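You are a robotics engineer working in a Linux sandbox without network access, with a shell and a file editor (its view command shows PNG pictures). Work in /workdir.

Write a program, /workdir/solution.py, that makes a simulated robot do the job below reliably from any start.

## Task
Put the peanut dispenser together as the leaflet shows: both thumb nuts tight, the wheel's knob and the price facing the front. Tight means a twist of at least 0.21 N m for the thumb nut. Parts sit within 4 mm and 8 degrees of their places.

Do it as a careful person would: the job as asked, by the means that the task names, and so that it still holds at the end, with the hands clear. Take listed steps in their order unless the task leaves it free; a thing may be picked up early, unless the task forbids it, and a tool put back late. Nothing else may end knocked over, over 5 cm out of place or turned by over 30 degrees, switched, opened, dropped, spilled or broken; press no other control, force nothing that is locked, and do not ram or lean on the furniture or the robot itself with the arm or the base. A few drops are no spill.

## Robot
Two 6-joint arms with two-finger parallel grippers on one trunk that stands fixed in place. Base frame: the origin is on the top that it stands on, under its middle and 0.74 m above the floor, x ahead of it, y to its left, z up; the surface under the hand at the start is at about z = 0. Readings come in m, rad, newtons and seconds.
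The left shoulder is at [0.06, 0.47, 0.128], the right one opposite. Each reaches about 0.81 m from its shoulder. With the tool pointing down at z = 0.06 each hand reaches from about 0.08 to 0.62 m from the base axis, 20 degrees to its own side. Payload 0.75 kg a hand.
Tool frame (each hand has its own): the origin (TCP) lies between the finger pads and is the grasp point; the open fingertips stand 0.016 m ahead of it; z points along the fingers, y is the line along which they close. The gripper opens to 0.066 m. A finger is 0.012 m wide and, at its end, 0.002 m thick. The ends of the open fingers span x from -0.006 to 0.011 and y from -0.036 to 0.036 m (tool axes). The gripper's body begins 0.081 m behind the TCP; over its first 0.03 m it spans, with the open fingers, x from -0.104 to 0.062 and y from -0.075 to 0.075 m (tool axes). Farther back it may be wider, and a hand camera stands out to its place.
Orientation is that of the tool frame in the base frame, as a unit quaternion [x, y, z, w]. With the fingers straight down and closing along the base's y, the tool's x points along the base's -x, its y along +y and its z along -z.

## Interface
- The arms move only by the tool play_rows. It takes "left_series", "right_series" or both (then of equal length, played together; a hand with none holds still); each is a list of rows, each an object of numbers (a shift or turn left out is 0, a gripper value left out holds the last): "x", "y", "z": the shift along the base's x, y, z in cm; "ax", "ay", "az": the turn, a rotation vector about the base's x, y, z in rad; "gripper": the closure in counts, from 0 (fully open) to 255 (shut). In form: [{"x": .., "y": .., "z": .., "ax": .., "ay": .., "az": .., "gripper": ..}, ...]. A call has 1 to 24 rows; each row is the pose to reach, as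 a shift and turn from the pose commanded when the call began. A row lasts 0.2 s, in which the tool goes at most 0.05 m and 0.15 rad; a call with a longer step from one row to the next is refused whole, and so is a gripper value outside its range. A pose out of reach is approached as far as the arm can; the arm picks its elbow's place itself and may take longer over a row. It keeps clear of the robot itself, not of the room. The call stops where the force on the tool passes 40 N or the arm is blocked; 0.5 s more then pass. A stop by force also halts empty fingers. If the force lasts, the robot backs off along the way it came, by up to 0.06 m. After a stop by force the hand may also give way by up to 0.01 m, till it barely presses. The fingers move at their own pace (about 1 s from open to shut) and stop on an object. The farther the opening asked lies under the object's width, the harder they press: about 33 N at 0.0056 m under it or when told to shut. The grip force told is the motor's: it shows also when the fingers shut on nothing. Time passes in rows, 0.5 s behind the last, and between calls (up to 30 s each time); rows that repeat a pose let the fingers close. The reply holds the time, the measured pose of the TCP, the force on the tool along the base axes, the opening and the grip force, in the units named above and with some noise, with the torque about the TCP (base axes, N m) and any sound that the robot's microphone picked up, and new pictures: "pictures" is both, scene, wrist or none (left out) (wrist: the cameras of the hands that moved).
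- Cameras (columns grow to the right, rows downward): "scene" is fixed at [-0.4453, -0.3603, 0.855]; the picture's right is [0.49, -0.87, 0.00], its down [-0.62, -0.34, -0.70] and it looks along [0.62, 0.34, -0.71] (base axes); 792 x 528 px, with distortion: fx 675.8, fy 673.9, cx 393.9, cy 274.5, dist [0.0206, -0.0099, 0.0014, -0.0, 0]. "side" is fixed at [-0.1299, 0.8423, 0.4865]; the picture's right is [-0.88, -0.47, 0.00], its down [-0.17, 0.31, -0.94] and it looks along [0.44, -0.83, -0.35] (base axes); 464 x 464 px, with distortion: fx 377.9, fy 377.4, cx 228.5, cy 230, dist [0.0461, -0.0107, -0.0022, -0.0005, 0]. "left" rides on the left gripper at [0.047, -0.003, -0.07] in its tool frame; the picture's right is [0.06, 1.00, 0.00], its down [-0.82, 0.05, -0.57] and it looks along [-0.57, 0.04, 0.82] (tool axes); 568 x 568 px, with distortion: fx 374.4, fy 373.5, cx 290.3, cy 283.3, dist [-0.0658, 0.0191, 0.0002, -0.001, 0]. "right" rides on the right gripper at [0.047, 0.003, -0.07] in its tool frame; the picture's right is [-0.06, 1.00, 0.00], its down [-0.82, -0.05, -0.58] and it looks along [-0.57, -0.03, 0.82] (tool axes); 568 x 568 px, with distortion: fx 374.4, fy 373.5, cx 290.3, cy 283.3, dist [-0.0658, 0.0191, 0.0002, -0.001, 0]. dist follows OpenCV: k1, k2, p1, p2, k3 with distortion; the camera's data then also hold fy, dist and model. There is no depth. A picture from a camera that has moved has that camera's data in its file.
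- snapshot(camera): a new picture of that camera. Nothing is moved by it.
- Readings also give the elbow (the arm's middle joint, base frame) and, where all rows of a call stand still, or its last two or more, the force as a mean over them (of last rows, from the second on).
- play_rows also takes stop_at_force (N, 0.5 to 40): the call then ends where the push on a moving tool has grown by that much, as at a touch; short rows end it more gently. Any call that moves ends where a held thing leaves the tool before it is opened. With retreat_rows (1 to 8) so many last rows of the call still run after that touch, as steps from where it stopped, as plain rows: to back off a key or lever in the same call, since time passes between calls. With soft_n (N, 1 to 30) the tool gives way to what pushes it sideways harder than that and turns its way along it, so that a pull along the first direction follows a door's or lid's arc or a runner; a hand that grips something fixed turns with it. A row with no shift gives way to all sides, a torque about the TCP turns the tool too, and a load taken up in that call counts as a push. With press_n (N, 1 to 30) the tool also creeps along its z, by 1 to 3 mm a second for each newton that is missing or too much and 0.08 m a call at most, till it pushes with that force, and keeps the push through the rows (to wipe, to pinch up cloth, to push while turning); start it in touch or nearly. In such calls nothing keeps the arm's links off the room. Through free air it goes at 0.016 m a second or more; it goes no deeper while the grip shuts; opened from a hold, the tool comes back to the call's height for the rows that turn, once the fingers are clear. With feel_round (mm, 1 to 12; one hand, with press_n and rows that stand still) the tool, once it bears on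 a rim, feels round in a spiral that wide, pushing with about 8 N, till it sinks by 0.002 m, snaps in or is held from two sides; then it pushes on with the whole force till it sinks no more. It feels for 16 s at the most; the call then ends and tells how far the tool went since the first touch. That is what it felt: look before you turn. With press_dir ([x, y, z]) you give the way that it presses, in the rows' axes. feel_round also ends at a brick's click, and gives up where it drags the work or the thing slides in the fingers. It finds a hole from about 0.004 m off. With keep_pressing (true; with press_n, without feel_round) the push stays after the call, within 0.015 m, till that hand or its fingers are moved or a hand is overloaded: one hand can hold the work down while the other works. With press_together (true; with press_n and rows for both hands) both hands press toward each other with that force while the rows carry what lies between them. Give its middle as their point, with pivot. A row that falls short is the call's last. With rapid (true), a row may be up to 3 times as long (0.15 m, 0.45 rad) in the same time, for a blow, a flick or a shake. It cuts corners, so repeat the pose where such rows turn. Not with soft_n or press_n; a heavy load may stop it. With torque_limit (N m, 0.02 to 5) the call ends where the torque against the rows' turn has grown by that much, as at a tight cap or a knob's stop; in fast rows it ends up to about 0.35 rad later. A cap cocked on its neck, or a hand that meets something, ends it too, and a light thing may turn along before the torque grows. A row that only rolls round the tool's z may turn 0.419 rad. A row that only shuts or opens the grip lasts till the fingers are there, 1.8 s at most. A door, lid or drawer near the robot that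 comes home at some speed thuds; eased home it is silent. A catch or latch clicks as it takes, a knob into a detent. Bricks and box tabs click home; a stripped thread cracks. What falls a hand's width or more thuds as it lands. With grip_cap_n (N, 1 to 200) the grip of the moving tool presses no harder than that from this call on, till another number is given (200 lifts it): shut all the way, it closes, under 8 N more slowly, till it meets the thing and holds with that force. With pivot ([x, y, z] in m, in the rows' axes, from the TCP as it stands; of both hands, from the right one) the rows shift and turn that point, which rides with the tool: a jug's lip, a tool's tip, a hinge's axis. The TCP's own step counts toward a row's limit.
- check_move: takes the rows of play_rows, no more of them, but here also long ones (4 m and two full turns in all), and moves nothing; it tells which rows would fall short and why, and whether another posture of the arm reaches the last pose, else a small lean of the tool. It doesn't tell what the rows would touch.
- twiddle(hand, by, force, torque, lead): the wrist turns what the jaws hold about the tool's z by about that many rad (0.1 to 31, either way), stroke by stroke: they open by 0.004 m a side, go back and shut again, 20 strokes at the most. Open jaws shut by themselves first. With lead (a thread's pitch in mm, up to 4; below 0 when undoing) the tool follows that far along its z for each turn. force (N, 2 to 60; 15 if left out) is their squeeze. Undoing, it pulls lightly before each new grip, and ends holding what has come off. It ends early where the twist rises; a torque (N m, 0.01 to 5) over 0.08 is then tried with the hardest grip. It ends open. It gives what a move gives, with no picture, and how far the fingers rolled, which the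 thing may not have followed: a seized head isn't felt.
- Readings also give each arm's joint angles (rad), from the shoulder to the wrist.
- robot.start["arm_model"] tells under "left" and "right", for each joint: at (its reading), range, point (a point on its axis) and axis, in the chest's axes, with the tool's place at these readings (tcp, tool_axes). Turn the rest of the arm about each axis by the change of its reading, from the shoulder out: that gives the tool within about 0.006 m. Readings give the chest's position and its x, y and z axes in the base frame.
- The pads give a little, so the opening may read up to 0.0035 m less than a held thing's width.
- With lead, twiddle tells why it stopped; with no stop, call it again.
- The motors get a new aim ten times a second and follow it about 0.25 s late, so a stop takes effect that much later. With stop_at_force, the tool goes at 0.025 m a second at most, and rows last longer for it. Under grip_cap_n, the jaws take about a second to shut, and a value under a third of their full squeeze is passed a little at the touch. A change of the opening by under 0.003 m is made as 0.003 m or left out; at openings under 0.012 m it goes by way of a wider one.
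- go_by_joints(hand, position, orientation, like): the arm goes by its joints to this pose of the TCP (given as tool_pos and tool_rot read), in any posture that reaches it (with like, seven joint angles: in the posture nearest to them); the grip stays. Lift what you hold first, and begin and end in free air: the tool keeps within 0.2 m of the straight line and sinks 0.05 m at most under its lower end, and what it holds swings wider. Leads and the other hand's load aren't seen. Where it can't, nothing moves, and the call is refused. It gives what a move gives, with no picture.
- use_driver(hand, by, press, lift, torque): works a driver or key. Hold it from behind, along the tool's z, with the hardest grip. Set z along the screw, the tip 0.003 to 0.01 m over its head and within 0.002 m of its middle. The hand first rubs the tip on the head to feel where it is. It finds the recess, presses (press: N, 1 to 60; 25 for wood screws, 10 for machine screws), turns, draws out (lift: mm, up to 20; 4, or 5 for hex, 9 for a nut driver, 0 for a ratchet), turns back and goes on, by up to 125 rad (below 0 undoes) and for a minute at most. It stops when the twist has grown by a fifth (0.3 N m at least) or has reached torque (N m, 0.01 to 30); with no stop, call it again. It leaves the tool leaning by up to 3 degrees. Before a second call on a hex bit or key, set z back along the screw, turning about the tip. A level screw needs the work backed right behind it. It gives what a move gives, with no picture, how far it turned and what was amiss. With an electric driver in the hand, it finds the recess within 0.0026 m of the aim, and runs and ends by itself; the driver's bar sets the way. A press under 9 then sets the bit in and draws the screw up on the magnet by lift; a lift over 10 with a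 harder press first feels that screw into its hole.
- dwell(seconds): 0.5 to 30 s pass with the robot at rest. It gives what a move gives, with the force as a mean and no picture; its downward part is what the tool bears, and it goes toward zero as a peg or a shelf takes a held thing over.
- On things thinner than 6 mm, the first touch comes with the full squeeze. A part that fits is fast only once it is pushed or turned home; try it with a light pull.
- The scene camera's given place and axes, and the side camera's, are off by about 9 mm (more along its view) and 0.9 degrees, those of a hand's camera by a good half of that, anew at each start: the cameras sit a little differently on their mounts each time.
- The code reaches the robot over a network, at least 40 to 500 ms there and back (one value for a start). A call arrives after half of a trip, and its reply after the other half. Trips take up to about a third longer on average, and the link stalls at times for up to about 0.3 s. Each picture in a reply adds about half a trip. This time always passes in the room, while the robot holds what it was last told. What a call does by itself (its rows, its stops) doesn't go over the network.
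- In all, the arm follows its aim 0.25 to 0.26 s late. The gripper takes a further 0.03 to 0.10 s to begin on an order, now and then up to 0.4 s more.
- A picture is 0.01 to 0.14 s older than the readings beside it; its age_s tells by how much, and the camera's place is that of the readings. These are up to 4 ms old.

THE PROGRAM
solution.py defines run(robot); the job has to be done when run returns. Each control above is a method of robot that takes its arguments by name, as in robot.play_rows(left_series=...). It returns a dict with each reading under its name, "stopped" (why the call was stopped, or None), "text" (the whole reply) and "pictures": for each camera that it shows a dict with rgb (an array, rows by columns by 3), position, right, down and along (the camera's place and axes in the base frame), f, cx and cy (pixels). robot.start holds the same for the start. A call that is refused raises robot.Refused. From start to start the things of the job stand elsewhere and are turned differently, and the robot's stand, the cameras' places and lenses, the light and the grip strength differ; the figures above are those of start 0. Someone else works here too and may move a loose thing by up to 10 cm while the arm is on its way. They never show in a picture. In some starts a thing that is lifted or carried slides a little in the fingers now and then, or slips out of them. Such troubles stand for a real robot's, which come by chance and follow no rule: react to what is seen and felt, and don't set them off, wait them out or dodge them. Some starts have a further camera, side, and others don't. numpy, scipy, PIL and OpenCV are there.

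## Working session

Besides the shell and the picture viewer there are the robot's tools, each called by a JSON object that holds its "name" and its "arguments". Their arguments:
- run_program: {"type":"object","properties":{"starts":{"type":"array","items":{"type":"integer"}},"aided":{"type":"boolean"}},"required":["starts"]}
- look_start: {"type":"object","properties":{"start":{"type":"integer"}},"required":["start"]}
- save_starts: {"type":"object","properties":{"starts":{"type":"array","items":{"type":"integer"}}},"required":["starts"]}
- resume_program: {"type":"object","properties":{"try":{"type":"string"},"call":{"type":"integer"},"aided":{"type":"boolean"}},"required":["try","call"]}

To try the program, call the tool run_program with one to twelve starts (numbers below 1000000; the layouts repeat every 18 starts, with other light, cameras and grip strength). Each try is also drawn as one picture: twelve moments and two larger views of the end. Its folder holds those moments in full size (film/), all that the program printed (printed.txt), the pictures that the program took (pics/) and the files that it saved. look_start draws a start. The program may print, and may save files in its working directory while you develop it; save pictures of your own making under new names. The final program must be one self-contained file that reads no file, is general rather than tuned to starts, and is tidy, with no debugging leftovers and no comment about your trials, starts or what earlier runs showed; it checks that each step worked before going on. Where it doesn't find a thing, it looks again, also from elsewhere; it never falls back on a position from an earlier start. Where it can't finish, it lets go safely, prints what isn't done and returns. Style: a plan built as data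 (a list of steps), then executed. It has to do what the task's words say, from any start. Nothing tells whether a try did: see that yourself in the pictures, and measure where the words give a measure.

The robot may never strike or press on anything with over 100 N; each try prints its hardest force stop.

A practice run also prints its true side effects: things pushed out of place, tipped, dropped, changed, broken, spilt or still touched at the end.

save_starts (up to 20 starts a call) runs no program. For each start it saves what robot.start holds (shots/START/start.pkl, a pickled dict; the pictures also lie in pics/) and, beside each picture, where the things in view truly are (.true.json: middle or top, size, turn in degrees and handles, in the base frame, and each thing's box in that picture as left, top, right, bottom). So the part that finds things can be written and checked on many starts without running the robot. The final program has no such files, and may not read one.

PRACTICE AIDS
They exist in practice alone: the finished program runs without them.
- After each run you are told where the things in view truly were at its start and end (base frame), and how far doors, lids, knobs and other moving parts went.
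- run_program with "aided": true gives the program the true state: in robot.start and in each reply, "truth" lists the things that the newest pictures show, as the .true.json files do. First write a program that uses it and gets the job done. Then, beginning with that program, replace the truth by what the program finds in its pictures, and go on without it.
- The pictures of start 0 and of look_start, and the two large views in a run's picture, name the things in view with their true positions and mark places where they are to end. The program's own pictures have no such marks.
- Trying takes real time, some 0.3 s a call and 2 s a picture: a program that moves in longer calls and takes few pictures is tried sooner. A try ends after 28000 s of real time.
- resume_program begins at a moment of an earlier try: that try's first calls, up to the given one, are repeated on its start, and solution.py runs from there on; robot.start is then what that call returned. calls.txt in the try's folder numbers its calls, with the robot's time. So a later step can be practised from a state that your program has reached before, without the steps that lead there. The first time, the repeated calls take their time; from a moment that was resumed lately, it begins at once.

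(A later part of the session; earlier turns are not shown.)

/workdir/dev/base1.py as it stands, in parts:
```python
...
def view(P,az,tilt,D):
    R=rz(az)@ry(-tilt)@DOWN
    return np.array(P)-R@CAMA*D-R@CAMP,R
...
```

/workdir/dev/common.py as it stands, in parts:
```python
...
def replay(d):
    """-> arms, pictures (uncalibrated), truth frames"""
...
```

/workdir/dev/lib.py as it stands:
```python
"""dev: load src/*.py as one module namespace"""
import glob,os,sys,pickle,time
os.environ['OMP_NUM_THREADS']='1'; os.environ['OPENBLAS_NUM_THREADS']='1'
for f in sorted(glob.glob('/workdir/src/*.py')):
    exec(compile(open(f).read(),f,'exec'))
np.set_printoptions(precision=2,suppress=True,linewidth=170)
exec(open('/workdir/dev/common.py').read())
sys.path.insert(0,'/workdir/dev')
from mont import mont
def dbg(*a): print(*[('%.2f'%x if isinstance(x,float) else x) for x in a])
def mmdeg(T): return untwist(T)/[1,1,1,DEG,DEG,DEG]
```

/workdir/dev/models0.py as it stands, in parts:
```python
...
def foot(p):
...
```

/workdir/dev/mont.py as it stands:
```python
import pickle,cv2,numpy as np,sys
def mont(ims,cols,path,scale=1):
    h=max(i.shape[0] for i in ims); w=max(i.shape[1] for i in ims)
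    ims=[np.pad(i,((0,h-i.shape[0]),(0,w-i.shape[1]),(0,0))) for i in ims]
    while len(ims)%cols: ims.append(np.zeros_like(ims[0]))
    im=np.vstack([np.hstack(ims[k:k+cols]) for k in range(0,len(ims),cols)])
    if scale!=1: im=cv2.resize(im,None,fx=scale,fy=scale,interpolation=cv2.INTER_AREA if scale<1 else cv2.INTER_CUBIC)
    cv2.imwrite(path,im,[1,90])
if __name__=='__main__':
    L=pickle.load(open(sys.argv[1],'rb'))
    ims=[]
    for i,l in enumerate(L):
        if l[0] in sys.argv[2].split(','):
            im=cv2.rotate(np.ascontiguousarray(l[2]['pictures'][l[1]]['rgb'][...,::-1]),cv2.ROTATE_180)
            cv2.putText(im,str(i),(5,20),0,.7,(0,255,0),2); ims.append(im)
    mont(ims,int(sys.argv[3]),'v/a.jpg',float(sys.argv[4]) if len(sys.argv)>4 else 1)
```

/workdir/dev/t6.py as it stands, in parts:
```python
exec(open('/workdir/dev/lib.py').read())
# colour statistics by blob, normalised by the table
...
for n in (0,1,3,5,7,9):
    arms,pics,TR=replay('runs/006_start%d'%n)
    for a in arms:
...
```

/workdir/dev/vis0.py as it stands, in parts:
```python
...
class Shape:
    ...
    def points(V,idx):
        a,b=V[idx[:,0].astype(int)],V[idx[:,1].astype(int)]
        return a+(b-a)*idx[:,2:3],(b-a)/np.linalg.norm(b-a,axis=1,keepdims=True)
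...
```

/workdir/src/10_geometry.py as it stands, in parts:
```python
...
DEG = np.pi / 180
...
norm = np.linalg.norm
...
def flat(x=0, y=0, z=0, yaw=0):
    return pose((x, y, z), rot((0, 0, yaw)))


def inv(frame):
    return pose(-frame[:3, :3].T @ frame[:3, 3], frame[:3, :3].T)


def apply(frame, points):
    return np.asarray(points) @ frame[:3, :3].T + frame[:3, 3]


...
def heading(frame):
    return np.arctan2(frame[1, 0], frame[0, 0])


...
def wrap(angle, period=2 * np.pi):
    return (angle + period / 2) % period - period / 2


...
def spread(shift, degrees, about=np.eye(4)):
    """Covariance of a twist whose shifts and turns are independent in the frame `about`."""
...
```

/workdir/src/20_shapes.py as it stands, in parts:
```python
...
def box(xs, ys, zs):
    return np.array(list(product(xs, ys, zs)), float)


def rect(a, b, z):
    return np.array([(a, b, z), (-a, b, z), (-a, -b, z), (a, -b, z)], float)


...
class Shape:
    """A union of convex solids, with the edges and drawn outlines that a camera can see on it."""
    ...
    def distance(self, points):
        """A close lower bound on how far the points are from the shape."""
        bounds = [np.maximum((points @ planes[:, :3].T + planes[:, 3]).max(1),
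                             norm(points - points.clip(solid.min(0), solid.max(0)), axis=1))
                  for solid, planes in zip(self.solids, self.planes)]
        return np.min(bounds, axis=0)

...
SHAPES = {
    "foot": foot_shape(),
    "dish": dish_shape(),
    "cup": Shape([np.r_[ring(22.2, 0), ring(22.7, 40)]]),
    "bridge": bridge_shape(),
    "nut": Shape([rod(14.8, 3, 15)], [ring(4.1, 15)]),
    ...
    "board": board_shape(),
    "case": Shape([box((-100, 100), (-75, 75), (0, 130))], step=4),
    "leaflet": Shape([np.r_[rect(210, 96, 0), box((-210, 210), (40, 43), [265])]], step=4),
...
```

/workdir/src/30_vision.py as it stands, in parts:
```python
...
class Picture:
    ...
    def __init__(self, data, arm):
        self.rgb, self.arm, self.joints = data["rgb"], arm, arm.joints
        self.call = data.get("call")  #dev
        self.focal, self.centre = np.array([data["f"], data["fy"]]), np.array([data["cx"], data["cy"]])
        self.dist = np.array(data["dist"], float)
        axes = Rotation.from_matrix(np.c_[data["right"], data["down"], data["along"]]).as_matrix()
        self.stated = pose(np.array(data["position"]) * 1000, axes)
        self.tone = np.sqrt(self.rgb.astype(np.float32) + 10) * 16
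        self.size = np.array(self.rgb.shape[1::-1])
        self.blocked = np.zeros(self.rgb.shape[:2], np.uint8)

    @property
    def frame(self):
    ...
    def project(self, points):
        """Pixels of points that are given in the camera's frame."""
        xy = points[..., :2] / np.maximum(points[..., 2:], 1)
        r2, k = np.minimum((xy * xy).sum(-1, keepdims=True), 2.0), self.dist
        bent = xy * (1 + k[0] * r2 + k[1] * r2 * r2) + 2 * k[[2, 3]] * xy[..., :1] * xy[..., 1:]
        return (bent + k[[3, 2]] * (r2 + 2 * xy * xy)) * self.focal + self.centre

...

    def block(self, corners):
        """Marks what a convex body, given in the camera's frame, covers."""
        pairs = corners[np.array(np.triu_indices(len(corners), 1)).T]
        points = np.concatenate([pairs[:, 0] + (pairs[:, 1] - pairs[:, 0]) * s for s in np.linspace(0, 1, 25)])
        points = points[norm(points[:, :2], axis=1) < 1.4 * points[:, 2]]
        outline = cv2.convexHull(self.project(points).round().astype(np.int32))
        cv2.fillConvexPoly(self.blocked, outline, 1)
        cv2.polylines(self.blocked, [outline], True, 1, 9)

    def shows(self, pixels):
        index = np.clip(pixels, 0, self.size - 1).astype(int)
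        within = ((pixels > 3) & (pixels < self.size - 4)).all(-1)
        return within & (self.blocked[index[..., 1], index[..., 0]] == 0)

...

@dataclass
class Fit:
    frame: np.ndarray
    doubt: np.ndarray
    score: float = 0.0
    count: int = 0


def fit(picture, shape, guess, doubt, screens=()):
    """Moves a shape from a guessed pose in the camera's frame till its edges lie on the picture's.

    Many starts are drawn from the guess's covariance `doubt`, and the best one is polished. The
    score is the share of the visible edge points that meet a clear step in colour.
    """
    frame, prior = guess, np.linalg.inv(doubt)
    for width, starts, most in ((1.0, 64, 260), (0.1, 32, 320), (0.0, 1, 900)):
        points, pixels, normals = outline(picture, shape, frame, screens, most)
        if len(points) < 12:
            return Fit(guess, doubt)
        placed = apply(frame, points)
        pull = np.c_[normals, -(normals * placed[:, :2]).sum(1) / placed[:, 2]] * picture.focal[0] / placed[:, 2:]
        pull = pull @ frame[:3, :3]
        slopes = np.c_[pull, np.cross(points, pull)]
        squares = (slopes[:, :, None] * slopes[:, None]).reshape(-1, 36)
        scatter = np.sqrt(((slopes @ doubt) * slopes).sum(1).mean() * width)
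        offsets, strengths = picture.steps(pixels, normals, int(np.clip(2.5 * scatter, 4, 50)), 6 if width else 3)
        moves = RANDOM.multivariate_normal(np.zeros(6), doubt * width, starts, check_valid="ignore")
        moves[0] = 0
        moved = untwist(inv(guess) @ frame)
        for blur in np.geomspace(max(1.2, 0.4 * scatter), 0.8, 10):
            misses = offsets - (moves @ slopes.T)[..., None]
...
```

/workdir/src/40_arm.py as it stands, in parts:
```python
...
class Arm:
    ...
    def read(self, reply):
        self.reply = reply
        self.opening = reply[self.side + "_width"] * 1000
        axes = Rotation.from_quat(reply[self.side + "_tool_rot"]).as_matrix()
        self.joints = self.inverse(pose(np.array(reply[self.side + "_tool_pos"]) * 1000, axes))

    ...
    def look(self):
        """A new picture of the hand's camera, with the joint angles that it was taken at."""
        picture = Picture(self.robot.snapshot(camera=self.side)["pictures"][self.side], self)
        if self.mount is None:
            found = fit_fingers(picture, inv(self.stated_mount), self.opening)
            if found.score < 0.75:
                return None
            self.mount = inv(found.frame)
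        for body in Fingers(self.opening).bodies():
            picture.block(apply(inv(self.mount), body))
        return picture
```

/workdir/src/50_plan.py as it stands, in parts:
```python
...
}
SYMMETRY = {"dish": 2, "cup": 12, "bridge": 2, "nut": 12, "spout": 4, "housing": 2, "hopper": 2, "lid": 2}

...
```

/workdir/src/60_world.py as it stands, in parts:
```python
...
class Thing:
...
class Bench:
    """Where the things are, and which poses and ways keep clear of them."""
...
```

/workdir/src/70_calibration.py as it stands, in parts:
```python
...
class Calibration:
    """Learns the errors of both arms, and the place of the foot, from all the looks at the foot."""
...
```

View /workdir/v/a.jpg

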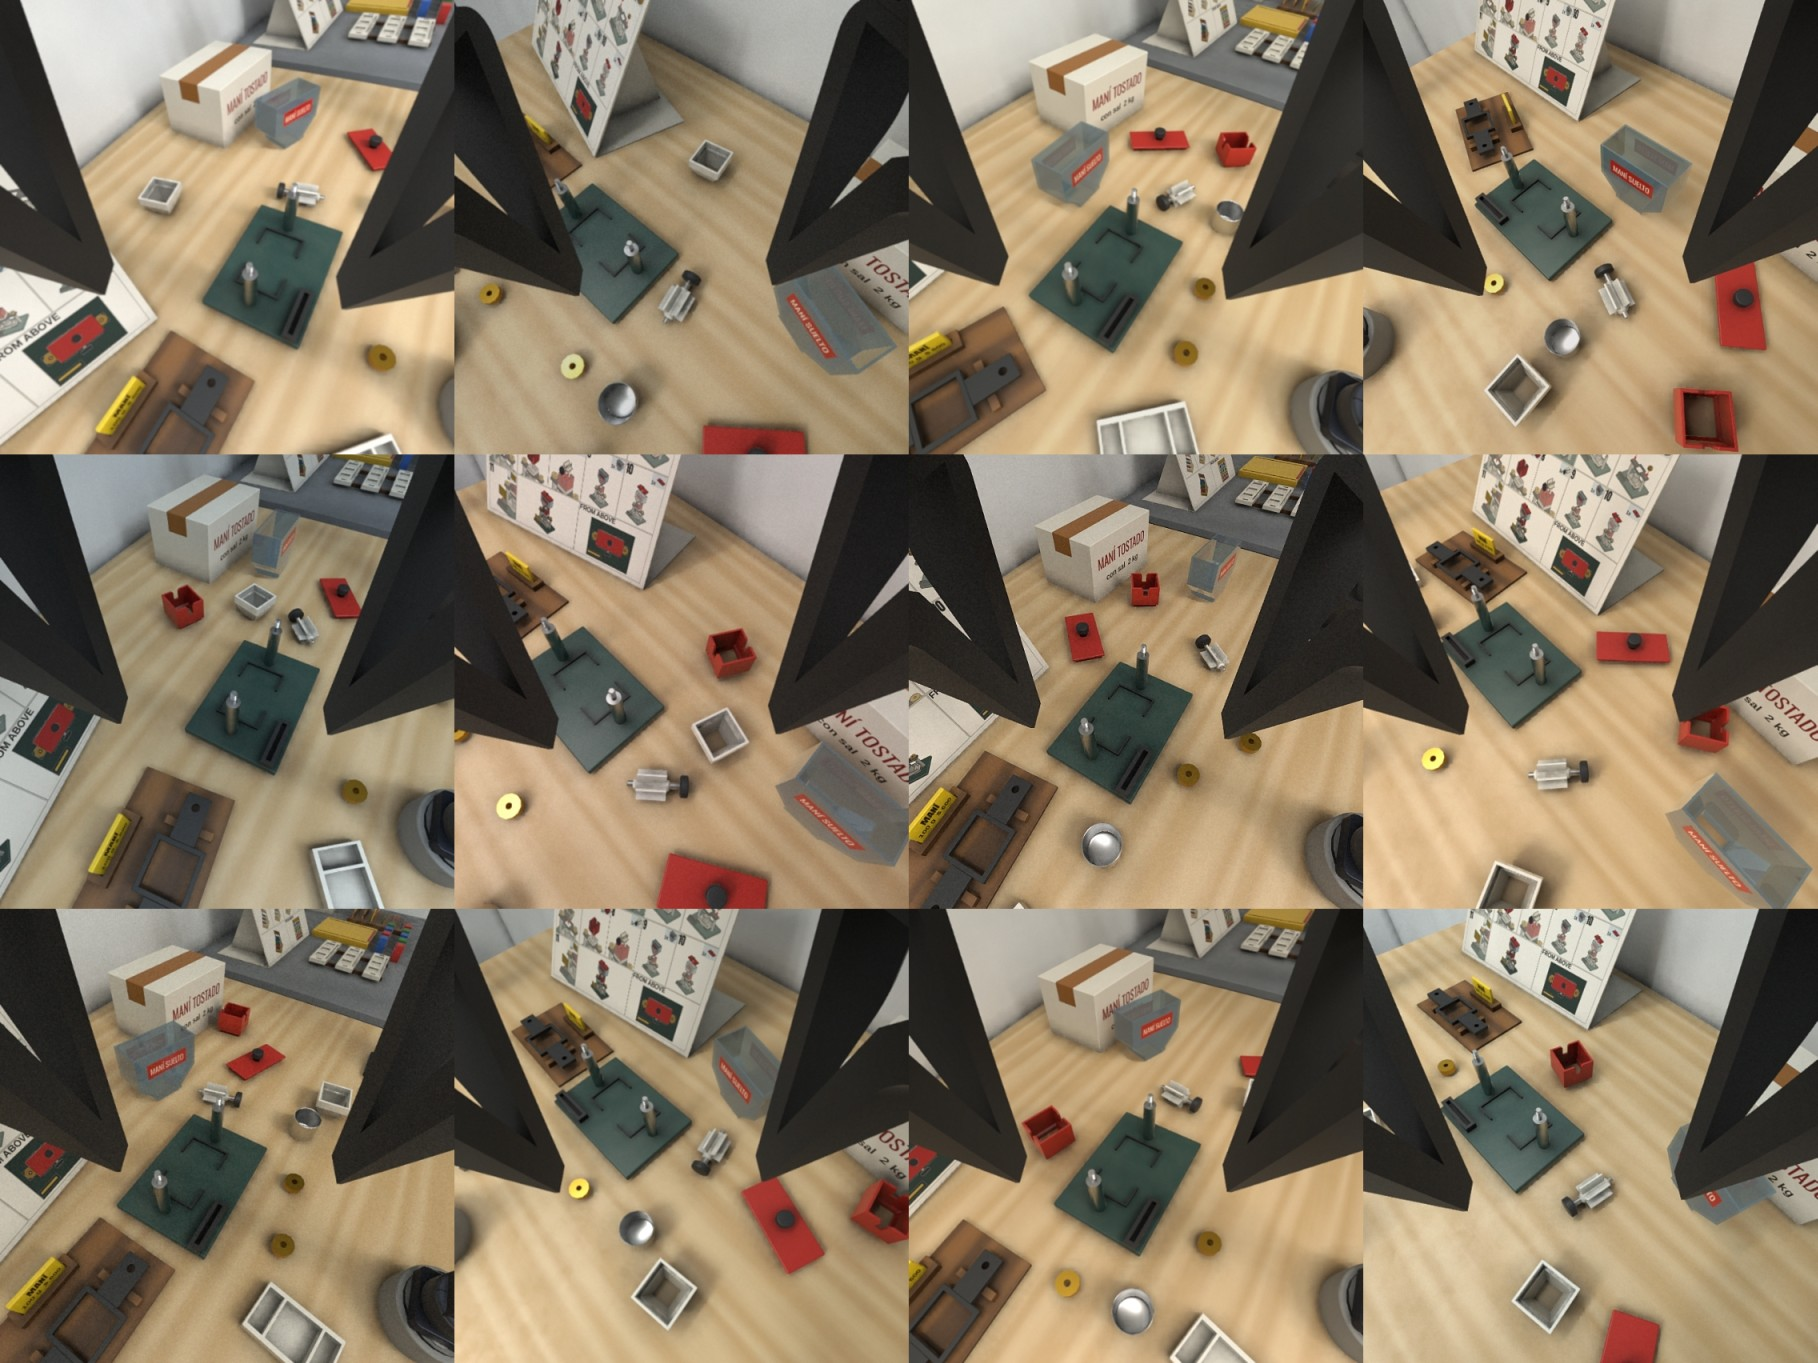

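```bash
cd /workdir && cat > src/65_finder.py <<'E'
# ---------------------------------------------------------------- finding things

# For each kind: its colour, the height at which its outline is sought, the height that it stands at,
# and the number of quarter or half turns that this outline leaves open.
LOOKS = {
    "foot": ("green", 13, 0, 2), "leaflet": ("not wood", 12, 0, 2), "case": ("not wood", 120, 0, 1),
    "board": ("not wood", 5, 0, 2), "bridge": ("dark", 7, 18, 1), "plate": ("yellow", 30, 9, 1),
    "lid": ("red", 10, 0, 1), "housing": ("red", 45, 0, 4), "hopper": ("not wood", 90, 0, 1),
    "dish": ("pale", 17, 0, 1), "spout": ("pale", 40, 0, 1), "cup": ("not wood", 38, 0, 1),
    "wheel": ("not wood", 18, 0, 2), "nut": ("yellow", 14, 0, 1),
}
CELL = 4
GRID = np.stack(np.meshgrid(np.arange(-100, 800, CELL), np.arange(-700, 700, CELL), [0.0]), -1)[:, :, 0]


def colours(picture):
    """Masks of the colours that things have, judged against the wood of the table."""
    red, light, blue = np.log(cv2.GaussianBlur(picture.rgb, (0, 0), 1) + np.float32(4)).transpose(2, 0, 1)
    red, blue = red - light, blue - light
    wood = (abs(red - blue - 0.5) < 0.27) & (light > 4.5) & (picture.blocked == 0)
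    red, blue, light = (value - np.median(value[wood]) if wood.any() else value for value in (red, blue, light))
    masks = {"green": (red < -0.27) & (light < -0.3), "red": red > 0.55, "yellow": blue + 0.9 * red < -0.22,
             "pale": (blue - red > 0.12) & (red > -0.27) & (light > -1), "dark": (light < -0.7) & (abs(red + 0.1) < 0.17)}
    masks["not wood"] = (blue - red > 0.12) | (light < -0.6) | masks["yellow"]
    return masks


def evidence(colour, height, pictures, known):
    """A map from above of where the pictures show the colour at this height: 0.5 if all do, -0.5 if none."""
    hits = seen = 0
    for picture in pictures:
        to_camera = inv(picture.frame)
        covered = picture.blocked.copy()
        for thing in known:
            for solid in thing.shape.solids:
                picture.cover(covered, apply(to_camera @ thing.frame, solid))
        local = apply(to_camera, GRID + (0, 0, height))
        pixels = picture.project(local).astype(np.float32)
        weight = cv2.remap(1 - covered, pixels, None, cv2.INTER_NEAREST) * (400 / norm(local, axis=2)) ** 2
        picture.masks = picture.masks or colours(picture)
        hits = hits + weight * cv2.remap(picture.masks[colour].view(np.uint8), pixels, None, cv2.INTER_NEAREST)
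        seen = seen + weight
    return (((hits / (seen + 1e-6)) ** 2 - 0.5) * seen / (seen + 0.05)).astype(np.float32)


def candidates(kind, pictures, known, count):
    """Poses at which the kind's outline best matches the map of its colour."""
    colour, height, rest, _ = LOOKS[kind]
    shape, chart = SHAPES[kind], evidence(colour, height + rest, pictures, known)
    half = int(norm(np.maximum(shape.high, -shape.low)[:2]) / CELL) + 5
    cells = np.stack(np.meshgrid(*[np.arange(-half, half + 1) * CELL] * 2, [height]), -1)[:, :, 0]
    section = (shape.distance(cells.reshape(-1, 3)) < 2).reshape(cells.shape[:2]).astype(np.uint8)
    cv2.fillPoly(section, cv2.findContours(section, cv2.RETR_EXTERNAL, cv2.CHAIN_APPROX_NONE)[0], 1)
    rim = cv2.dilate(section, np.ones((7, 7), np.uint8)) - section
    pattern = (section / section.sum() - rim / rim.sum()).astype(np.float32)
    angles = np.arange(0, 360 / SYMMETRY.get(kind, 1), 4 if half > 25 else 9)
    scores = np.array([cv2.filter2D(chart, -1, cv2.warpAffine(pattern, cv2.getRotationMatrix2D((half, half), -angle, 1),
                                                              pattern.shape), borderType=cv2.BORDER_CONSTANT)
                       for angle in angles.tolist()])
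    best = scores.max(0)
    for _ in range(count):
        row, column = np.unravel_index(best.argmax(), best.shape)
        yield float(best[row, column]), flat(*GRID[row, column, :2], rest, angles[scores[:, row, column].argmax()] * DEG)
        best[norm(GRID - GRID[row, column], axis=2) < 35] = -1


def sight(picture, shape, frame, doubt, known=()):
    """Fits a shape near a pose in the base frame; the result is in the base frame too."""
    camera = picture.frame
    screens = [(thing.shape, inv(camera) @ thing.frame) for thing in known
               if norm((thing.frame - frame)[:2, 3]) < 350]
    found = fit(picture, shape, inv(camera) @ frame, doubt, screens)
    found.frame = camera @ found.frame
    return found


def best_views(pictures, shape, frame):
    """The pictures that show most of the shape at this pose, best first."""
    def worth(picture):
        local = apply(inv(picture.frame) @ frame, shape.cloud)
        return picture.shows(picture.project(local)).mean() ** 2 * 400 / norm(local.mean(0))
    return sorted((picture for picture in pictures if worth(picture) > 0.15), key=worth, reverse=True)


def search(kind, pictures, known, doubt=spread((4, 4, 1.5), (0.5, 0.5, 5))):
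    """The pose of a thing of this kind, with how well colour and edges speak for it."""
    shape, turns, results = SHAPES[kind], LOOKS[kind][3], [(0, None)]
    for match, guess in candidates(kind, pictures, known, 4):
        if match + 1 < 2 * max(results, key=lambda r: r[0])[0] or match < 0.2:
            break
        views = best_views(pictures, shape, guess)[:3]
        for k in range(min(turns, 2) if views else 0):
            fits = [sight(view, shape, guess @ flat(yaw=2 * np.pi * k / turns), doubt, known) for view in views]
            best = max(fits, key=lambda f: f.score).frame
            results.append(((match + np.mean([f.score for f in fits])) / 2, flat(*best[:2, 3], guess[2, 3], heading(best))))
            dbg("   candidate", kind, match, guess[:2, 3], [round(f.score, 2) for f in fits])  #dev
    return max(results, key=lambda r: r[0])


E
python - <<'E'
s=open('src/30_vision.py').read()
a=s.index('    def block(self'); b=s.index('    def shows(')
s=s[:a]+'''    def cover(self, mask, corners, margin=4):
        """Marks in the mask what a convex body, given in the camera's frame, covers."""
        def in_view(points):
            return norm(points[:, :2], axis=1) < 1.4 * points[:, 2]

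        if not in_view(corners).all():
            a, b = np.triu_indices(len(corners), 1)
            corners = np.concatenate([corners[a] + (corners[b] - corners[a]) * s for s in np.linspace(0, 1, 25)])
            corners = corners[in_view(corners)]
        if len(corners):
            hull = cv2.convexHull(self.project(corners).round().astype(np.int32))
            cv2.fillConvexPoly(mask, hull, 1)
            cv2.polylines(mask, [hull], True, 1, 2 * margin + 1)

'''+s[b:]
s=s.replace('''        self.blocked = np.zeros(self.rgb.shape[:2], np.uint8)
''','''        self.blocked = np.zeros(self.rgb.shape[:2], np.uint8)
        self.masks = None
''')
open('src/30_vision.py','w').write(s)
s=open('src/40_arm.py').read()
s=s.replace("picture.block(apply(inv(self.mount), body))","picture.cover(picture.blocked, apply(inv(self.mount), body))")
open('src/40_arm.py','w').write(s)
E
cat > dev/t7.py <<'E'
exec(open('/workdir/dev/lib.py').read())
V='-v' in sys.argv
if not V: dbg=lambda *a:None
for n in [int(x) for x in sys.argv[1].split(',')]:
    arms,pics,TR=replay('runs/006_start%d'%n); t=time.time()
    b=Bench(arms); cal=None
    for a in arms:
        mine=[p for p in pics if p.arm is a]
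        for p in mine: p.masks=colours(p)
        mine.sort(key=lambda p:-(p.masks['green']&(p.blocked==0)).sum())
        for p in mine[:3]:
            s,f=search('foot',[p],[],spread((8,8,15),(3,3,4)))
            if s>0.5:
                g=sight(p,SHAPES['foot'],f,spread((8,8,15),(3,3,4)))
                if cal is None: foot=Thing('foot',f); cal=Calibration(arms,foot)
                if cal.add(p,inv(p.frame)@g.frame): break
        for p in best_views(mine,foot.shape,foot.frame):
            if p not in [v[0] for v in cal.views]: cal.add(p)
    print(n,'foot',mmdeg(inv(TR['foot'])@foot.frame),len(cal.views),'%.1fs'%(time.time()-t))
    b.things.append(foot); out=[]
    for k in 'leaflet case board bridge plate lid housing hopper dish spout wheel cup nut nut'.split():
        t=time.time(); s,f=search(k,pics,[x for x in b.things if not(x.kind=='board' and k in('bridge','plate'))])
        if f is None: out.append(k+' NONE'); continue
        b.things.append(Thing(k,f))
        c=[v for kk,v in TR.items() if kk.split()[0]==k] or [f]; e=min((inv(v)@f for v in c),key=lambda e:norm(e[:3,3]))
        out.append('%s %.2f %.0fmm %.0fd'%(k[:4],s,norm(e[:2,3]),np.degrees(wrap(heading(e),2*np.pi/SYMMETRY.get(k,1)))))
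    print(' | '.join(out),'%.1fs'%(time.time()-t))
E
time python dev/t7.py 7 -v
```

```text
   candidate foot 0.71 [344. -16.] [0.73]
   candidate foot 0.71 [344. -16.] [0.41]
foot view left 0.73 775 [-0.    0.   -0.01  0.    0.01 -0.  ]
foot view left 0.70 802 [-0.36  1.75 -0.65  0.12 -0.07 -0.01]
foot view left 0.74 821 [-1.07  5.24  1.47  0.3  -0.1  -0.11]
foot view left 0.69 536 [ 0.6   0.7   0.34 -0.11 -0.11 -0.08]
foot view left 0.75 472 [-1.51 -2.78 -1.81  0.05 -0.14 -0.17]
   candidate foot 0.70 [344. -28.] [0.39]
   candidate foot 0.70 [344. -28.] [0.71]
   candidate foot 0.48 [344. -76.] [0.27]
   candidate foot 0.48 [344. -76.] [0.28]
   candidate foot 0.43 [312. -56.] [0.21]
   candidate foot 0.43 [312. -56.] [0.2]
   candidate foot 0.43 [344.   8.] [0.28]
   candidate foot 0.43 [344.   8.] [0.28]
foot view right 0.71 812 [ 0.03 -0.03  0.13 -0.06 -0.08  0.  ]
foot view right 0.62 721 [-5.74 -4.78  2.98 -0.13  0.17 -0.29]
foot view right 0.72 804 [-0.93  0.99 -2.52 -0.07 -0.27 -0.13]
foot view right 0.74 729 [ 1.68  2.69 -0.58 -0.3  -0.02 -0.05]
foot view right 0.73 508 [-1.95 -0.29 -0.85  0.01 -0.19  0.02]
foot view right 0.75 676 [-1.11  0.81  0.16 -0.12  0.51  0.07]
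7 foot [ 1.17 -0.47  0.    0.    0.   -0.33] 11 2.0s
   candidate leaflet 0.44 [564. 176.] [0.64, 0.57, 0.75]
   candidate leaflet 0.44 [564. 176.] [0.48, 0.39, 0.54]
   candidate leaflet 0.42 [568. 140.] [0.35, 0.54, 0.38]
   candidate leaflet 0.42 [568. 140.] [0.4, 0.45, 0.39]
   candidate leaflet 0.42 [340.  76.] [0.16, 0.3, 0.21]
   candidate leaflet 0.42 [340.  76.] [0.19, 0.2, 0.18]
   candidate leaflet 0.42 [572. 104.] [0.41, 0.55, 0.38]
   candidate leaflet 0.42 [572. 104.] [0.43, 0.6, 0.37]
   candidate case 0.50 [ 536. -364.] [0.46, 0.36, 0.26]
   candidate case 0.39 [ 504. -380.] [0.22, 0.27, 0.23]
   candidate case 0.36 [ 720. -312.] [0.06, 0.21, 0.19]
   candidate case 0.36 [ 720. -276.] [0.1, 0.17, 0.15]
   candidate board 0.76 [356. 192.] [0.66, 0.62, 0.66]
   candidate board 0.76 [356. 192.] [0.6, 0.55, 0.55]
   candidate board 0.56 [356. 228.] [0.38, 0.36, 0.36]
   candidate board 0.56 [356. 228.] [0.4, 0.38, 0.4]
   candidate board 0.48 [320. 196.] [0.34, 0.35, 0.3]
   candidate board 0.48 [320. 196.] [0.34, 0.35, 0.32]
   candidate board 0.45 [352. 156.] [0.39, 0.39, 0.36]
   candidate board 0.45 [352. 156.] [0.37, 0.39, 0.32]
   candidate bridge 0.59 [332. 196.] [0.77, 0.72, 0.73]
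   candidate plate 0.79 [400. 192.] [0.93, 0.78, 0.68]
   candidate lid 0.74 [ 368. -328.] [0.87, 0.86, 0.89]
   candidate hopper 0.61 [ 496. -160.] [0.63, 0.71, 0.63]
   candidate hopper 0.53 [-72.  92.] [0.2, 0.28, 0.16]
   candidate hopper 0.51 [-68. 324.] [0.13, 0.13, 0.14]
   candidate hopper 0.47 [-68. 268.] [0.11, 0.14, 0.17]
   candidate dish 0.87 [132.  92.] [0.77, 0.72, 0.76]
   candidate spout 0.72 [ 196. -280.] [0.69, 0.71, 0.75]
   candidate spout 0.47 [ 440. -672.] [0.23, 0.16, 0.18]
   candidate wheel 0.75 [ 388. -188.] [0.68, 0.66, 0.68]
   candidate wheel 0.75 [ 388. -188.] [0.57, 0.55, 0.55]
   candidate wheel 0.43 [ 668. -284.] [0.0, 0.19, 0.0]
   candidate wheel 0.43 [ 668. -284.] [0.0, 0.22, 0.0]
   candidate cup 0.82 [ 224. -200.] [0.6, 0.51, 0.59]
   candidate cup 0.41 [-84. 368.] [0.1, 0.21, 0.33]
   candidate cup 0.39 [ -84. -552.] [0.18, 0.42, 0.28]
   candidate cup 0.38 [-84. 132.] [0.32, 0.39]
   candidate nut 0.75 [200. -92.] [0.77, 0.83, 0.81]
   candidate nut 0.74 [180.   4.] [0.78, 0.78, 0.77]
   candidate nut 0.74 [180.   4.] [0.78, 0.78, 0.77]
leaf 0.55 5mm -0d | case 0.43 59mm -179d | boar 0.71 1mm 0d | brid 0.66 2mm 0d | plat 0.79 3mm 180d | lid 0.81 2mm -0d | housing NONE | hopp 0.63 3mm -0d | dish 0.81 1mm -0d | spou 0.72 2mm -0d | whee 0.71 2mm -1d | cup 0.69 1mm 12d | nut 0.78 1mm -13d | nut 0.76 2mm -8d 0.6s
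real	0m14.637s
user	0m14.406s
sys	0m0.191s
```

```bash
cd /workdir && sed -i 's/"case": ("not wood", 120, 0, 1)/"case": ("not wood", 12, 0, 1)/; s/np.arange(-100, 800, CELL)/np.arange(-60, 780, CELL)/' src/65_finder.py && sed -i 's/^SYMMETRY = {"dish": 2,/SYMMETRY = {"case": 2, "dish": 2,/' src/50_plan.py && (python dev/t7.py 0,1,3 > /tmp/a & python dev/t7.py 5,7,9 > /tmp/b; wait; cat /tmp/a /tmp/b)
```

```text
0 foot [-0.68 -0.65  0.    0.    0.    0.04] 12 3.0s
leaf 0.49 3mm -0d | case 0.61 2mm 0d | boar 0.65 4mm 0d | brid 0.64 2mm -0d | plat 0.82 2mm -180d | lid 0.79 4mm 0d | hous 0.54 1mm 0d | hopp 0.60 1mm -0d | dish 0.77 1mm -0d | spou 0.76 1mm 1d | whee 0.71 0mm -0d | cup 0.67 1mm 12d | nut 0.70 2mm 15d | nut 0.68 2mm 1d 0.6s
1 foot [1.12 4.3  0.   0.   0.   0.2 ] 10 1.9s
leaf 0.61 0mm 0d | case 0.45 600mm -17d | boar 0.31 438mm -72d | brid 0.27 92mm 88d | plat 0.45 237mm -157d | lid 0.81 1mm -1d | hous 0.53 2mm -0d | hopp 0.70 5mm 1d | dish 0.79 7mm -1d | spou 0.70 3mm -0d | whee 0.73 4mm -0d | cup 0.66 5mm 6d | nut 0.76 5mm -7d | nut 0.69 6mm -4d 0.5s
3 foot [ 0.65 -3.88  0.    0.    0.    0.29] 11 2.2s
leaf 0.53 15mm 1d | case 0.62 2mm 0d | boar 0.66 5mm 0d | brid 0.67 6mm 1d | plat 0.83 5mm -180d | lid 0.77 3mm 0d | hous 0.58 2mm 0d | hopp 0.61 3mm -0d | dish 0.79 6mm 0d | spou 0.71 3mm 0d | whee 0.73 4mm -0d | cup 0.64 17mm -12d | nut 0.74 5mm 14d | nut 0.72 4mm -13d 0.6s
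5 foot [ 1.04  0.87  0.    0.    0.   -0.01] 10 1.8s
leaf 0.51 4mm -1d | case 0.63 6mm -0d | boar 0.69 1mm 0d | brid 0.71 1mm 0d | plat 0.77 3mm -180d | lid 0.82 2mm 0d | hous 0.54 2mm 0d | hopp 0.66 2mm -0d | dish 0.81 2mm -0d | spou 0.68 2mm -0d | whee 0.75 2mm -1d | cup 0.71 6mm 3d | nut 0.79 2mm 2d | nut 0.78 1mm 3d 0.5s
7 foot [ 1.21 -0.52  0.    0.    0.   -0.32] 11 1.9s
leaf 0.56 5mm -1d | case 0.52 602mm 2d | boar 0.31 576mm -98d | brid 0.27 877mm -85d | plat 0.48 129mm 180d | lid 0.81 2mm -1d | hous 0.57 4mm 0d | hopp 0.63 3mm -0d | dish 0.80 1mm -0d | spou 0.71 2mm -0d | whee 0.71 2mm -1d | cup 0.70 8mm -15d | nut 0.77 1mm -13d | nut 0.75 2mm -8d 0.6s
9 foot [-3.9   0.97  0.    0.    0.    0.77] 11 1.9s
leaf 0.49 8mm 1d | case 0.47 636mm 7d | boar 0.32 589mm 97d | brid 0.41 893mm 89d | plat 0.38 239mm 179d | lid 0.71 7mm 1d | hous 0.56 5mm 1d | hopp 0.31 34mm 17d | dish 0.80 2mm 1d | spou 0.72 5mm 1d | whee 0.72 5mm 1d | cup 0.71 3mm 1d | nut 0.75 3mm 8d | nut 0.74 3mm 13d 0.6s
```

```bash
cd /workdir && python - <<'E'
s=open('src/65_finder.py').read()
s=s.replace('"board": ("not wood", 5, 0, 2)','"board": ("brown", 5, 0, 2)').replace('''    masks["not wood"] =''','''    masks["brown"] = (light < -0.5) & (red > -0.2) | masks["yellow"]
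    masks["not wood"] =''')
open('src/65_finder.py','w').write(s)
E
sed -i "s/'leaflet case board bridge plate lid housing/'board bridge plate leaflet case lid housing/" dev/t7.py
(python dev/t7.py 0,1,3 > /tmp/a & python dev/t7.py 5,7,9 > /tmp/b; wait; cat /tmp/a /tmp/b); python dev/t7.py 9 -v | grep -E "case|leaf"
```

```text
0 foot [-0.68 -0.65  0.    0.    0.    0.04] 12 3.0s
boar 0.69 4mm 0d | brid 0.64 2mm -0d | plat 0.82 2mm -180d | leaf 0.54 6mm -0d | case 0.61 2mm 0d | lid 0.79 4mm 0d | hous 0.54 1mm 0d | hopp 0.60 3mm 0d | dish 0.77 1mm -0d | spou 0.76 1mm 1d | whee 0.71 0mm -0d | cup 0.67 1mm 12d | nut 0.70 2mm 15d | nut 0.68 2mm 1d 0.6s
1 foot [1.12 4.23 0.   0.   0.   0.19] 10 1.9s
boar 0.71 5mm -0d | brid 0.67 6mm -0d | plat 0.78 5mm 180d | leaf 0.58 0mm 0d | case 0.60 2mm 0d | lid 0.81 1mm -1d | hous 0.44 2mm -0d | hopp 0.71 5mm 1d | dish 0.79 6mm -1d | spou 0.70 3mm -0d | whee 0.73 4mm -0d | cup 0.66 5mm 5d | nut 0.76 5mm -7d | nut 0.69 6mm -4d 0.6s
3 foot [ 0.65 -3.87  0.    0.    0.    0.29] 11 2.2s
boar 0.71 6mm 0d | brid 0.67 6mm 1d | plat 0.83 5mm -180d | leaf 0.53 8mm -0d | case 0.62 2mm 0d | lid 0.76 3mm 0d | hous 0.58 2mm 0d | hopp 0.60 3mm -0d | dish 0.79 6mm 0d | spou 0.71 3mm 0d | whee 0.73 4mm -0d | cup 0.64 17mm 14d | nut 0.74 5mm 14d | nut 0.72 4mm -13d 0.6s
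5 foot [ 1.04  0.87  0.    0.    0.   -0.01] 10 1.7s
boar 0.74 1mm 0d | brid 0.71 1mm 0d | plat 0.76 3mm -180d | leaf 0.51 4mm -1d | case 0.63 6mm -0d | lid 0.82 2mm 0d | hous 0.54 2mm 0d | hopp 0.66 2mm -0d | dish 0.81 2mm -0d | spou 0.68 2mm -0d | whee 0.75 2mm -1d | cup 0.70 6mm 3d | nut 0.80 2mm 2d | nut 0.78 1mm 3d 0.5s
7 foot [ 1.37 -0.75  0.    0.    0.   -0.34] 11 2.1s
boar 0.75 1mm 0d | brid 0.66 2mm 0d | plat 0.80 3mm 180d | leaf 0.54 5mm -0d | case 0.38 607mm 10d | lid 0.81 2mm -0d | hous 0.57 4mm 0d | hopp 0.61 3mm -0d | dish 0.81 1mm -1d | spou 0.71 2mm -0d | whee 0.71 2mm -1d | cup 0.69 7mm 13d | nut 0.77 1mm -13d | nut 0.75 2mm -8d 0.6s
9 foot [-3.9   0.96  0.    0.    0.    0.77] 11 2.1s
boar 0.71 8mm 1d | brid 0.68 6mm 1d | plat 0.72 6mm -180d | leaf 0.46 5mm -0d | case 0.38 35mm 89d | lid 0.71 7mm 1d | hous 0.56 5mm 1d | hopp 0.35 158mm -70d | dish 0.80 2mm 1d | spou 0.72 5mm 1d | whee 0.72 5mm 1d | cup 0.71 3mm 1d | nut 0.75 3mm 8d | nut 0.74 3mm 13d 0.6s
   candidate leaflet 0.44 [648. 248.] [0.53, 0.37, 0.77]
   candidate leaflet 0.44 [648. 248.] [0.49, 0.31, 0.54]
   candidate leaflet 0.40 [648. 212.] [0.44, 0.27, 0.44]
   candidate leaflet 0.40 [648. 212.] [0.3, 0.33, 0.32]
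   candidate leaflet 0.38 [644. 296.] [0.35, 0.48]
   candidate leaflet 0.38 [644. 296.] [0.43, 0.34]
   candidate leaflet 0.37 [404. 668.] [0.1]
   candidate leaflet 0.37 [404. 668.] [0.12]
   candidate case 0.42 [332. -24.] [0.39, 0.17, 0.38]
   candidate case 0.40 [372. 656.] [0.17, 0.05]
   candidate case 0.40 [ 592. -320.] [0.34, 0.34, 0.43]
   candidate case 0.40 [432. 256.] [0.22, 0.35, 0.34]
boar 0.71 8mm 1d | brid 0.68 6mm 0d | plat 0.72 6mm -180d | leaf 0.50 8mm 1d | case 0.39 35mm 89d | lid 0.71 7mm 1d | hous 0.56 5mm 1d | hopp 0.36 158mm -70d | dish 0.80 2mm 1d | spou 0.72 5mm 1d | whee 0.72 5mm 1d | cup 0.71 3mm 1d | nut 0.75 3mm 8d | nut 0.74 3mm 13d 0.6s
```

```bash
cd /workdir && python - <<'E'
s=open('src/65_finder.py').read()
a=s.index('# For each kind'); b=s.index('CELL = 4')
s=s[:a]+'''@dataclass
class Look:
    """How a kind of thing shows from above: as a patch of a colour at some height over its bottom.

    The patch is the thing's own outline unless a shape is given. It looks alike when turned by `twin`.
    """
    colour: str
    height: float
    twin: float = 0
    stands_at: float = 0
    patch: Shape = None


LOOKS = {
    "foot": Look("green", 13, 180),
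    "board": Look("brown", 5, 180),
    "bridge": Look("dark", 7, stands_at=18),
    "plate": Look("yellow", 30, stands_at=9),
    "case": Look("brown", 130, patch=Shape([box((-100, 100), (-24, 24), (129, 131))], step=10)),
    "leaflet": Look("not wood", 12, 180),
    "lid": Look("red", 10),
    "housing": Look("red or dark", 45, 90),
    "hopper": Look("not wood", 90),
    "dish": Look("pale", 17),
    "spout": Look("pale", 40),
    "wheel": Look("not wood", 18, 180),
    "cup": Look("not wood", 38),
    "nut": Look("yellow", 14),
}
'''+s[b:]
s=s.replace('''    masks["not wood"] =''','''    masks["red or dark"] = masks["red"] | (light < -0.8) & (red > 0.1)
    masks["not wood"] =''').replace('masks["brown"] = (light < -0.5) & (red > -0.2) | masks["yellow"]','masks["brown"] = (light < -0.5) & (red > -0.2) | (red - blue > 0.3)')
s=s.replace('''    return (((hits / (seen + 1e-6)) ** 2 - 0.5) * seen / (seen + 0.05)).astype(np.float32)''','''    return (((hits + 0.027) / (seen + 0.05)) ** 2).astype(np.float32)''')
s=s.replace("at this height: 0.5 if all do, -0.5 if none.","at this height: 1 if all do, 0 if none does.")
s=s.replace('''    colour, height, rest, _ = LOOKS[kind]
    shape, chart = SHAPES[kind], evidence(colour, height + rest, pictures, known)
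''','''    look = LOOKS[kind]
    shape, chart = look.patch or SHAPES[kind], evidence(look.colour, look.height + look.stands_at, pictures, known)
''').replace("* 2, [height]), -1)","* 2, [look.height]), -1)").replace("flat(*GRID[row, column, :2], rest, angles[scores[:, row, column].argmax()] * DEG)","flat(*GRID[row, column, :2], look.stands_at, angle)").replace('''        yield float(best''','''        angle = angles[scores[:, row, column].argmax()] * DEG
        yield float(best''')
s=s.replace("shape, turns, results = SHAPES[kind], LOOKS[kind][3], [(0, None)]","shape, results = SHAPES[kind], [(0, None)]").replace("for k in range(min(turns, 2) if views else 0):","for angle in {0, LOOKS[kind].twin} if views else ():").replace("flat(yaw=2 * np.pi * k / turns)","flat(yaw=angle * DEG)")
open('src/65_finder.py','w').write(s)
s=open('src/20_shapes.py').read()
s=s.replace('''Shape([box((-100, 100), (-75, 75), (0, 130))], step=4)''','''Shape([box((-100, 100), (-75, 75), (0, 130))], [rect(100, 24, 130)], step=4)''')
open('src/20_shapes.py','w').write(s)
E
sed -i "s/'board bridge plate leaflet case lid housing/'board bridge plate case leaflet lid housing/; s/hopper dish spout wheel cup/dish spout hopper wheel cup/" dev/t7.py
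(python dev/t7.py 0,1,3 > /tmp/a & python dev/t7.py 5,7,9 > /tmp/b; wait; cat /tmp/a /tmp/b); python dev/t7.py 9 -v | grep -E "case|leaf|hopp|hous"
```

```text
0 foot [-0.67 -0.65  0.    0.    0.    0.04] 12 3.5s
boar 0.70 4mm 0d | brid 0.64 2mm -0d | plat 0.82 2mm -180d | case 0.61 2mm 0d | leaf 0.39 375mm 114d | lid 0.80 4mm 0d | hous 0.53 1mm 0d | dish 0.77 1mm -0d | spou 0.76 1mm 1d | hopp 0.60 3mm 0d | whee 0.71 0mm -0d | cup 0.67 1mm 12d | nut 0.71 2mm 15d | nut 0.68 2mm 1d 0.6s
1 foot [1.1  4.27 0.   0.   0.   0.19] 10 2.1s
boar 0.72 6mm -0d | brid 0.67 6mm -0d | plat 0.78 5mm -0d | case 0.62 1mm 0d | leaf 0.53 0mm 0d | lid 0.81 1mm -1d | hous 0.51 2mm -0d | dish 0.79 7mm -1d | spou 0.70 3mm -0d | hopp 0.71 5mm 0d | whee 0.73 4mm -0d | cup 0.66 5mm 6d | nut 0.76 5mm -7d | nut 0.69 6mm -4d 0.6s
3 foot [ 0.64 -3.86  0.    0.    0.    0.29] 11 2.5s
boar 0.72 5mm 0d | brid 0.67 6mm 1d | plat 0.83 5mm -180d | case 0.67 2mm 0d | leaf 0.52 21mm 0d | lid 0.77 3mm 0d | hous 0.55 2mm 0d | dish 0.79 6mm 0d | spou 0.71 3mm 0d | hopp 0.38 250mm 89d | whee 0.73 4mm -0d | cup 0.64 18mm 14d | nut 0.74 5mm 14d | nut 0.72 4mm -13d 0.7s
5 foot [ 1.04  0.87  0.    0.    0.   -0.01] 10 1.9s
boar 0.74 1mm 0d | brid 0.71 1mm 0d | plat 0.79 3mm -180d | case 0.71 5mm -0d | leaf 0.54 2mm 0d | lid 0.82 2mm 0d | hous 0.53 2mm 0d | dish 0.81 2mm -0d | spou 0.68 2mm -0d | hopp 0.66 2mm -0d | whee 0.75 2mm -1d | cup 0.70 1mm -5d | nut 0.79 2mm 2d | nut 0.78 1mm 3d 0.5s
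7 foot [ 1.31 -0.6   0.    0.    0.   -0.32] 11 2.3s
boar 0.75 1mm 0d | brid 0.66 2mm 0d | plat 0.79 2mm 180d | case 0.64 4mm -0d | leaf 0.36 324mm -0d | lid 0.81 2mm -1d | hous 0.54 4mm 0d | dish 0.81 1mm -0d | spou 0.71 2mm -0d | hopp 0.63 3mm -0d | whee 0.71 2mm -1d | cup 0.69 1mm 12d | nut 0.77 1mm -13d | nut 0.75 2mm -8d 0.6s
9 foot [-3.93  0.99  0.    0.    0.    0.77] 11 2.1s
boar 0.71 8mm 1d | brid 0.68 6mm 1d | plat 0.72 6mm -180d | case 0.65 8mm 1d | leaf 0.48 8mm 1d | lid 0.72 7mm 1d | hous 0.55 5mm 1d | dish 0.80 2mm 1d | spou 0.72 5mm 1d | hopp 0.60 7mm 1d | whee 0.72 5mm 1d | cup 0.71 3mm 2d | nut 0.75 3mm 8d | nut 0.74 3mm 13d 0.7s
   candidate case 0.61 [ 608. -356.] [0.75, 0.68, 0.65]
   candidate case 0.47 [ 608. -320.] [0.34, 0.37, 0.33]
   candidate case 0.47 [ 604. -392.] [0.38, 0.34, 0.37]
   candidate case 0.45 [172. 604.] [0.22]
   candidate leaflet 0.49 [568. 604.] [0.16]
   candidate leaflet 0.49 [568. 604.] [0.15]
   candidate leaflet 0.45 [596. 628.] [0.17]
   candidate leaflet 0.45 [596. 628.] [0.13]
   candidate leaflet 0.44 [648. 248.] [0.49, 0.39, 0.62]
   candidate leaflet 0.44 [648. 248.] [0.43, 0.38, 0.77]
   candidate leaflet 0.42 [404. 668.] [0.1]
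   candidate leaflet 0.42 [404. 668.] [0.11]
   candidate housing 0.40 [476. -12.] [0.71, 0.71, 0.68]
   candidate housing 0.40 [476. -12.] [0.6, 0.59, 0.58]
   candidate hopper 0.52 [ 460. -304.] [0.74, 0.67, 0.64]
   candidate hopper 0.49 [ 748. -640.] [0.13, 0.11, 0.06]
   candidate hopper 0.47 [ 716. -672.] [0.13, 0.14]
   candidate hopper 0.46 [ -32. -548.] [0.14, 0.09]
boar 0.71 8mm 1d | brid 0.68 6mm 1d | plat 0.72 6mm -180d | case 0.65 8mm 1d | leaf 0.48 8mm 1d | lid 0.71 7mm 1d | hous 0.55 5mm 1d | dish 0.80 2mm 1d | spou 0.72 5mm 1d | hopp 0.60 7mm 1d | whee 0.72 5mm 1d | cup 0.73 0mm -0d | nut 0.75 3mm 8d | nut 0.74 3mm 13d 0.6s
```

```bash
cd /workdir && cat > dev/t8.py <<'E'
exec(open('/workdir/dev/lib.py').read())
dbg=lambda *a:None
arms,pics,TR=replay('runs/006_start7')
def calibrate(arms,pics):
    cal=None
    for a in arms:
        mine=[p for p in pics if p.arm is a]
        for p in mine: p.masks=colours(p)
        mine.sort(key=lambda p:-(p.masks['green']&(p.blocked==0)).sum())
        for p in mine[:3]:
            s,f=search('foot',[p],[],spread((8,8,15),(3,3,4)))
            if s>0.5:
                g=sight(p,SHAPES['foot'],f,spread((8,8,15),(3,3,4)))
                if cal is None: foot=Thing('foot',f); cal=Calibration(arms,foot)
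                if cal.add(p,inv(p.frame)@g.frame): break
        for p in best_views(mine,foot.shape,foot.frame):
            if p not in [v[0] for v in cal.views]: cal.add(p)
calibrate(arms,pics)
ims=[]
th=np.arctan2(137,265)
u,v=np.meshgrid(np.arange(-230,230,.5),np.arange(320,-20,-.5))
P=np.stack([u,-96+v*np.sin(th),v*np.cos(th)],-1)
for i in (2,8):
    p=pics[i]; px=p.project(apply(inv(p.frame)@TR['leaflet'],P)).astype(np.float32)
    ims.append(cv2.remap(np.ascontiguousarray(p.rgb[...,::-1]),px,None,1))
mont(ims,2,'v/a.jpg',0.8)
E
rm v/a.jpg; python dev/t8.py
```

```text
(no output)
```

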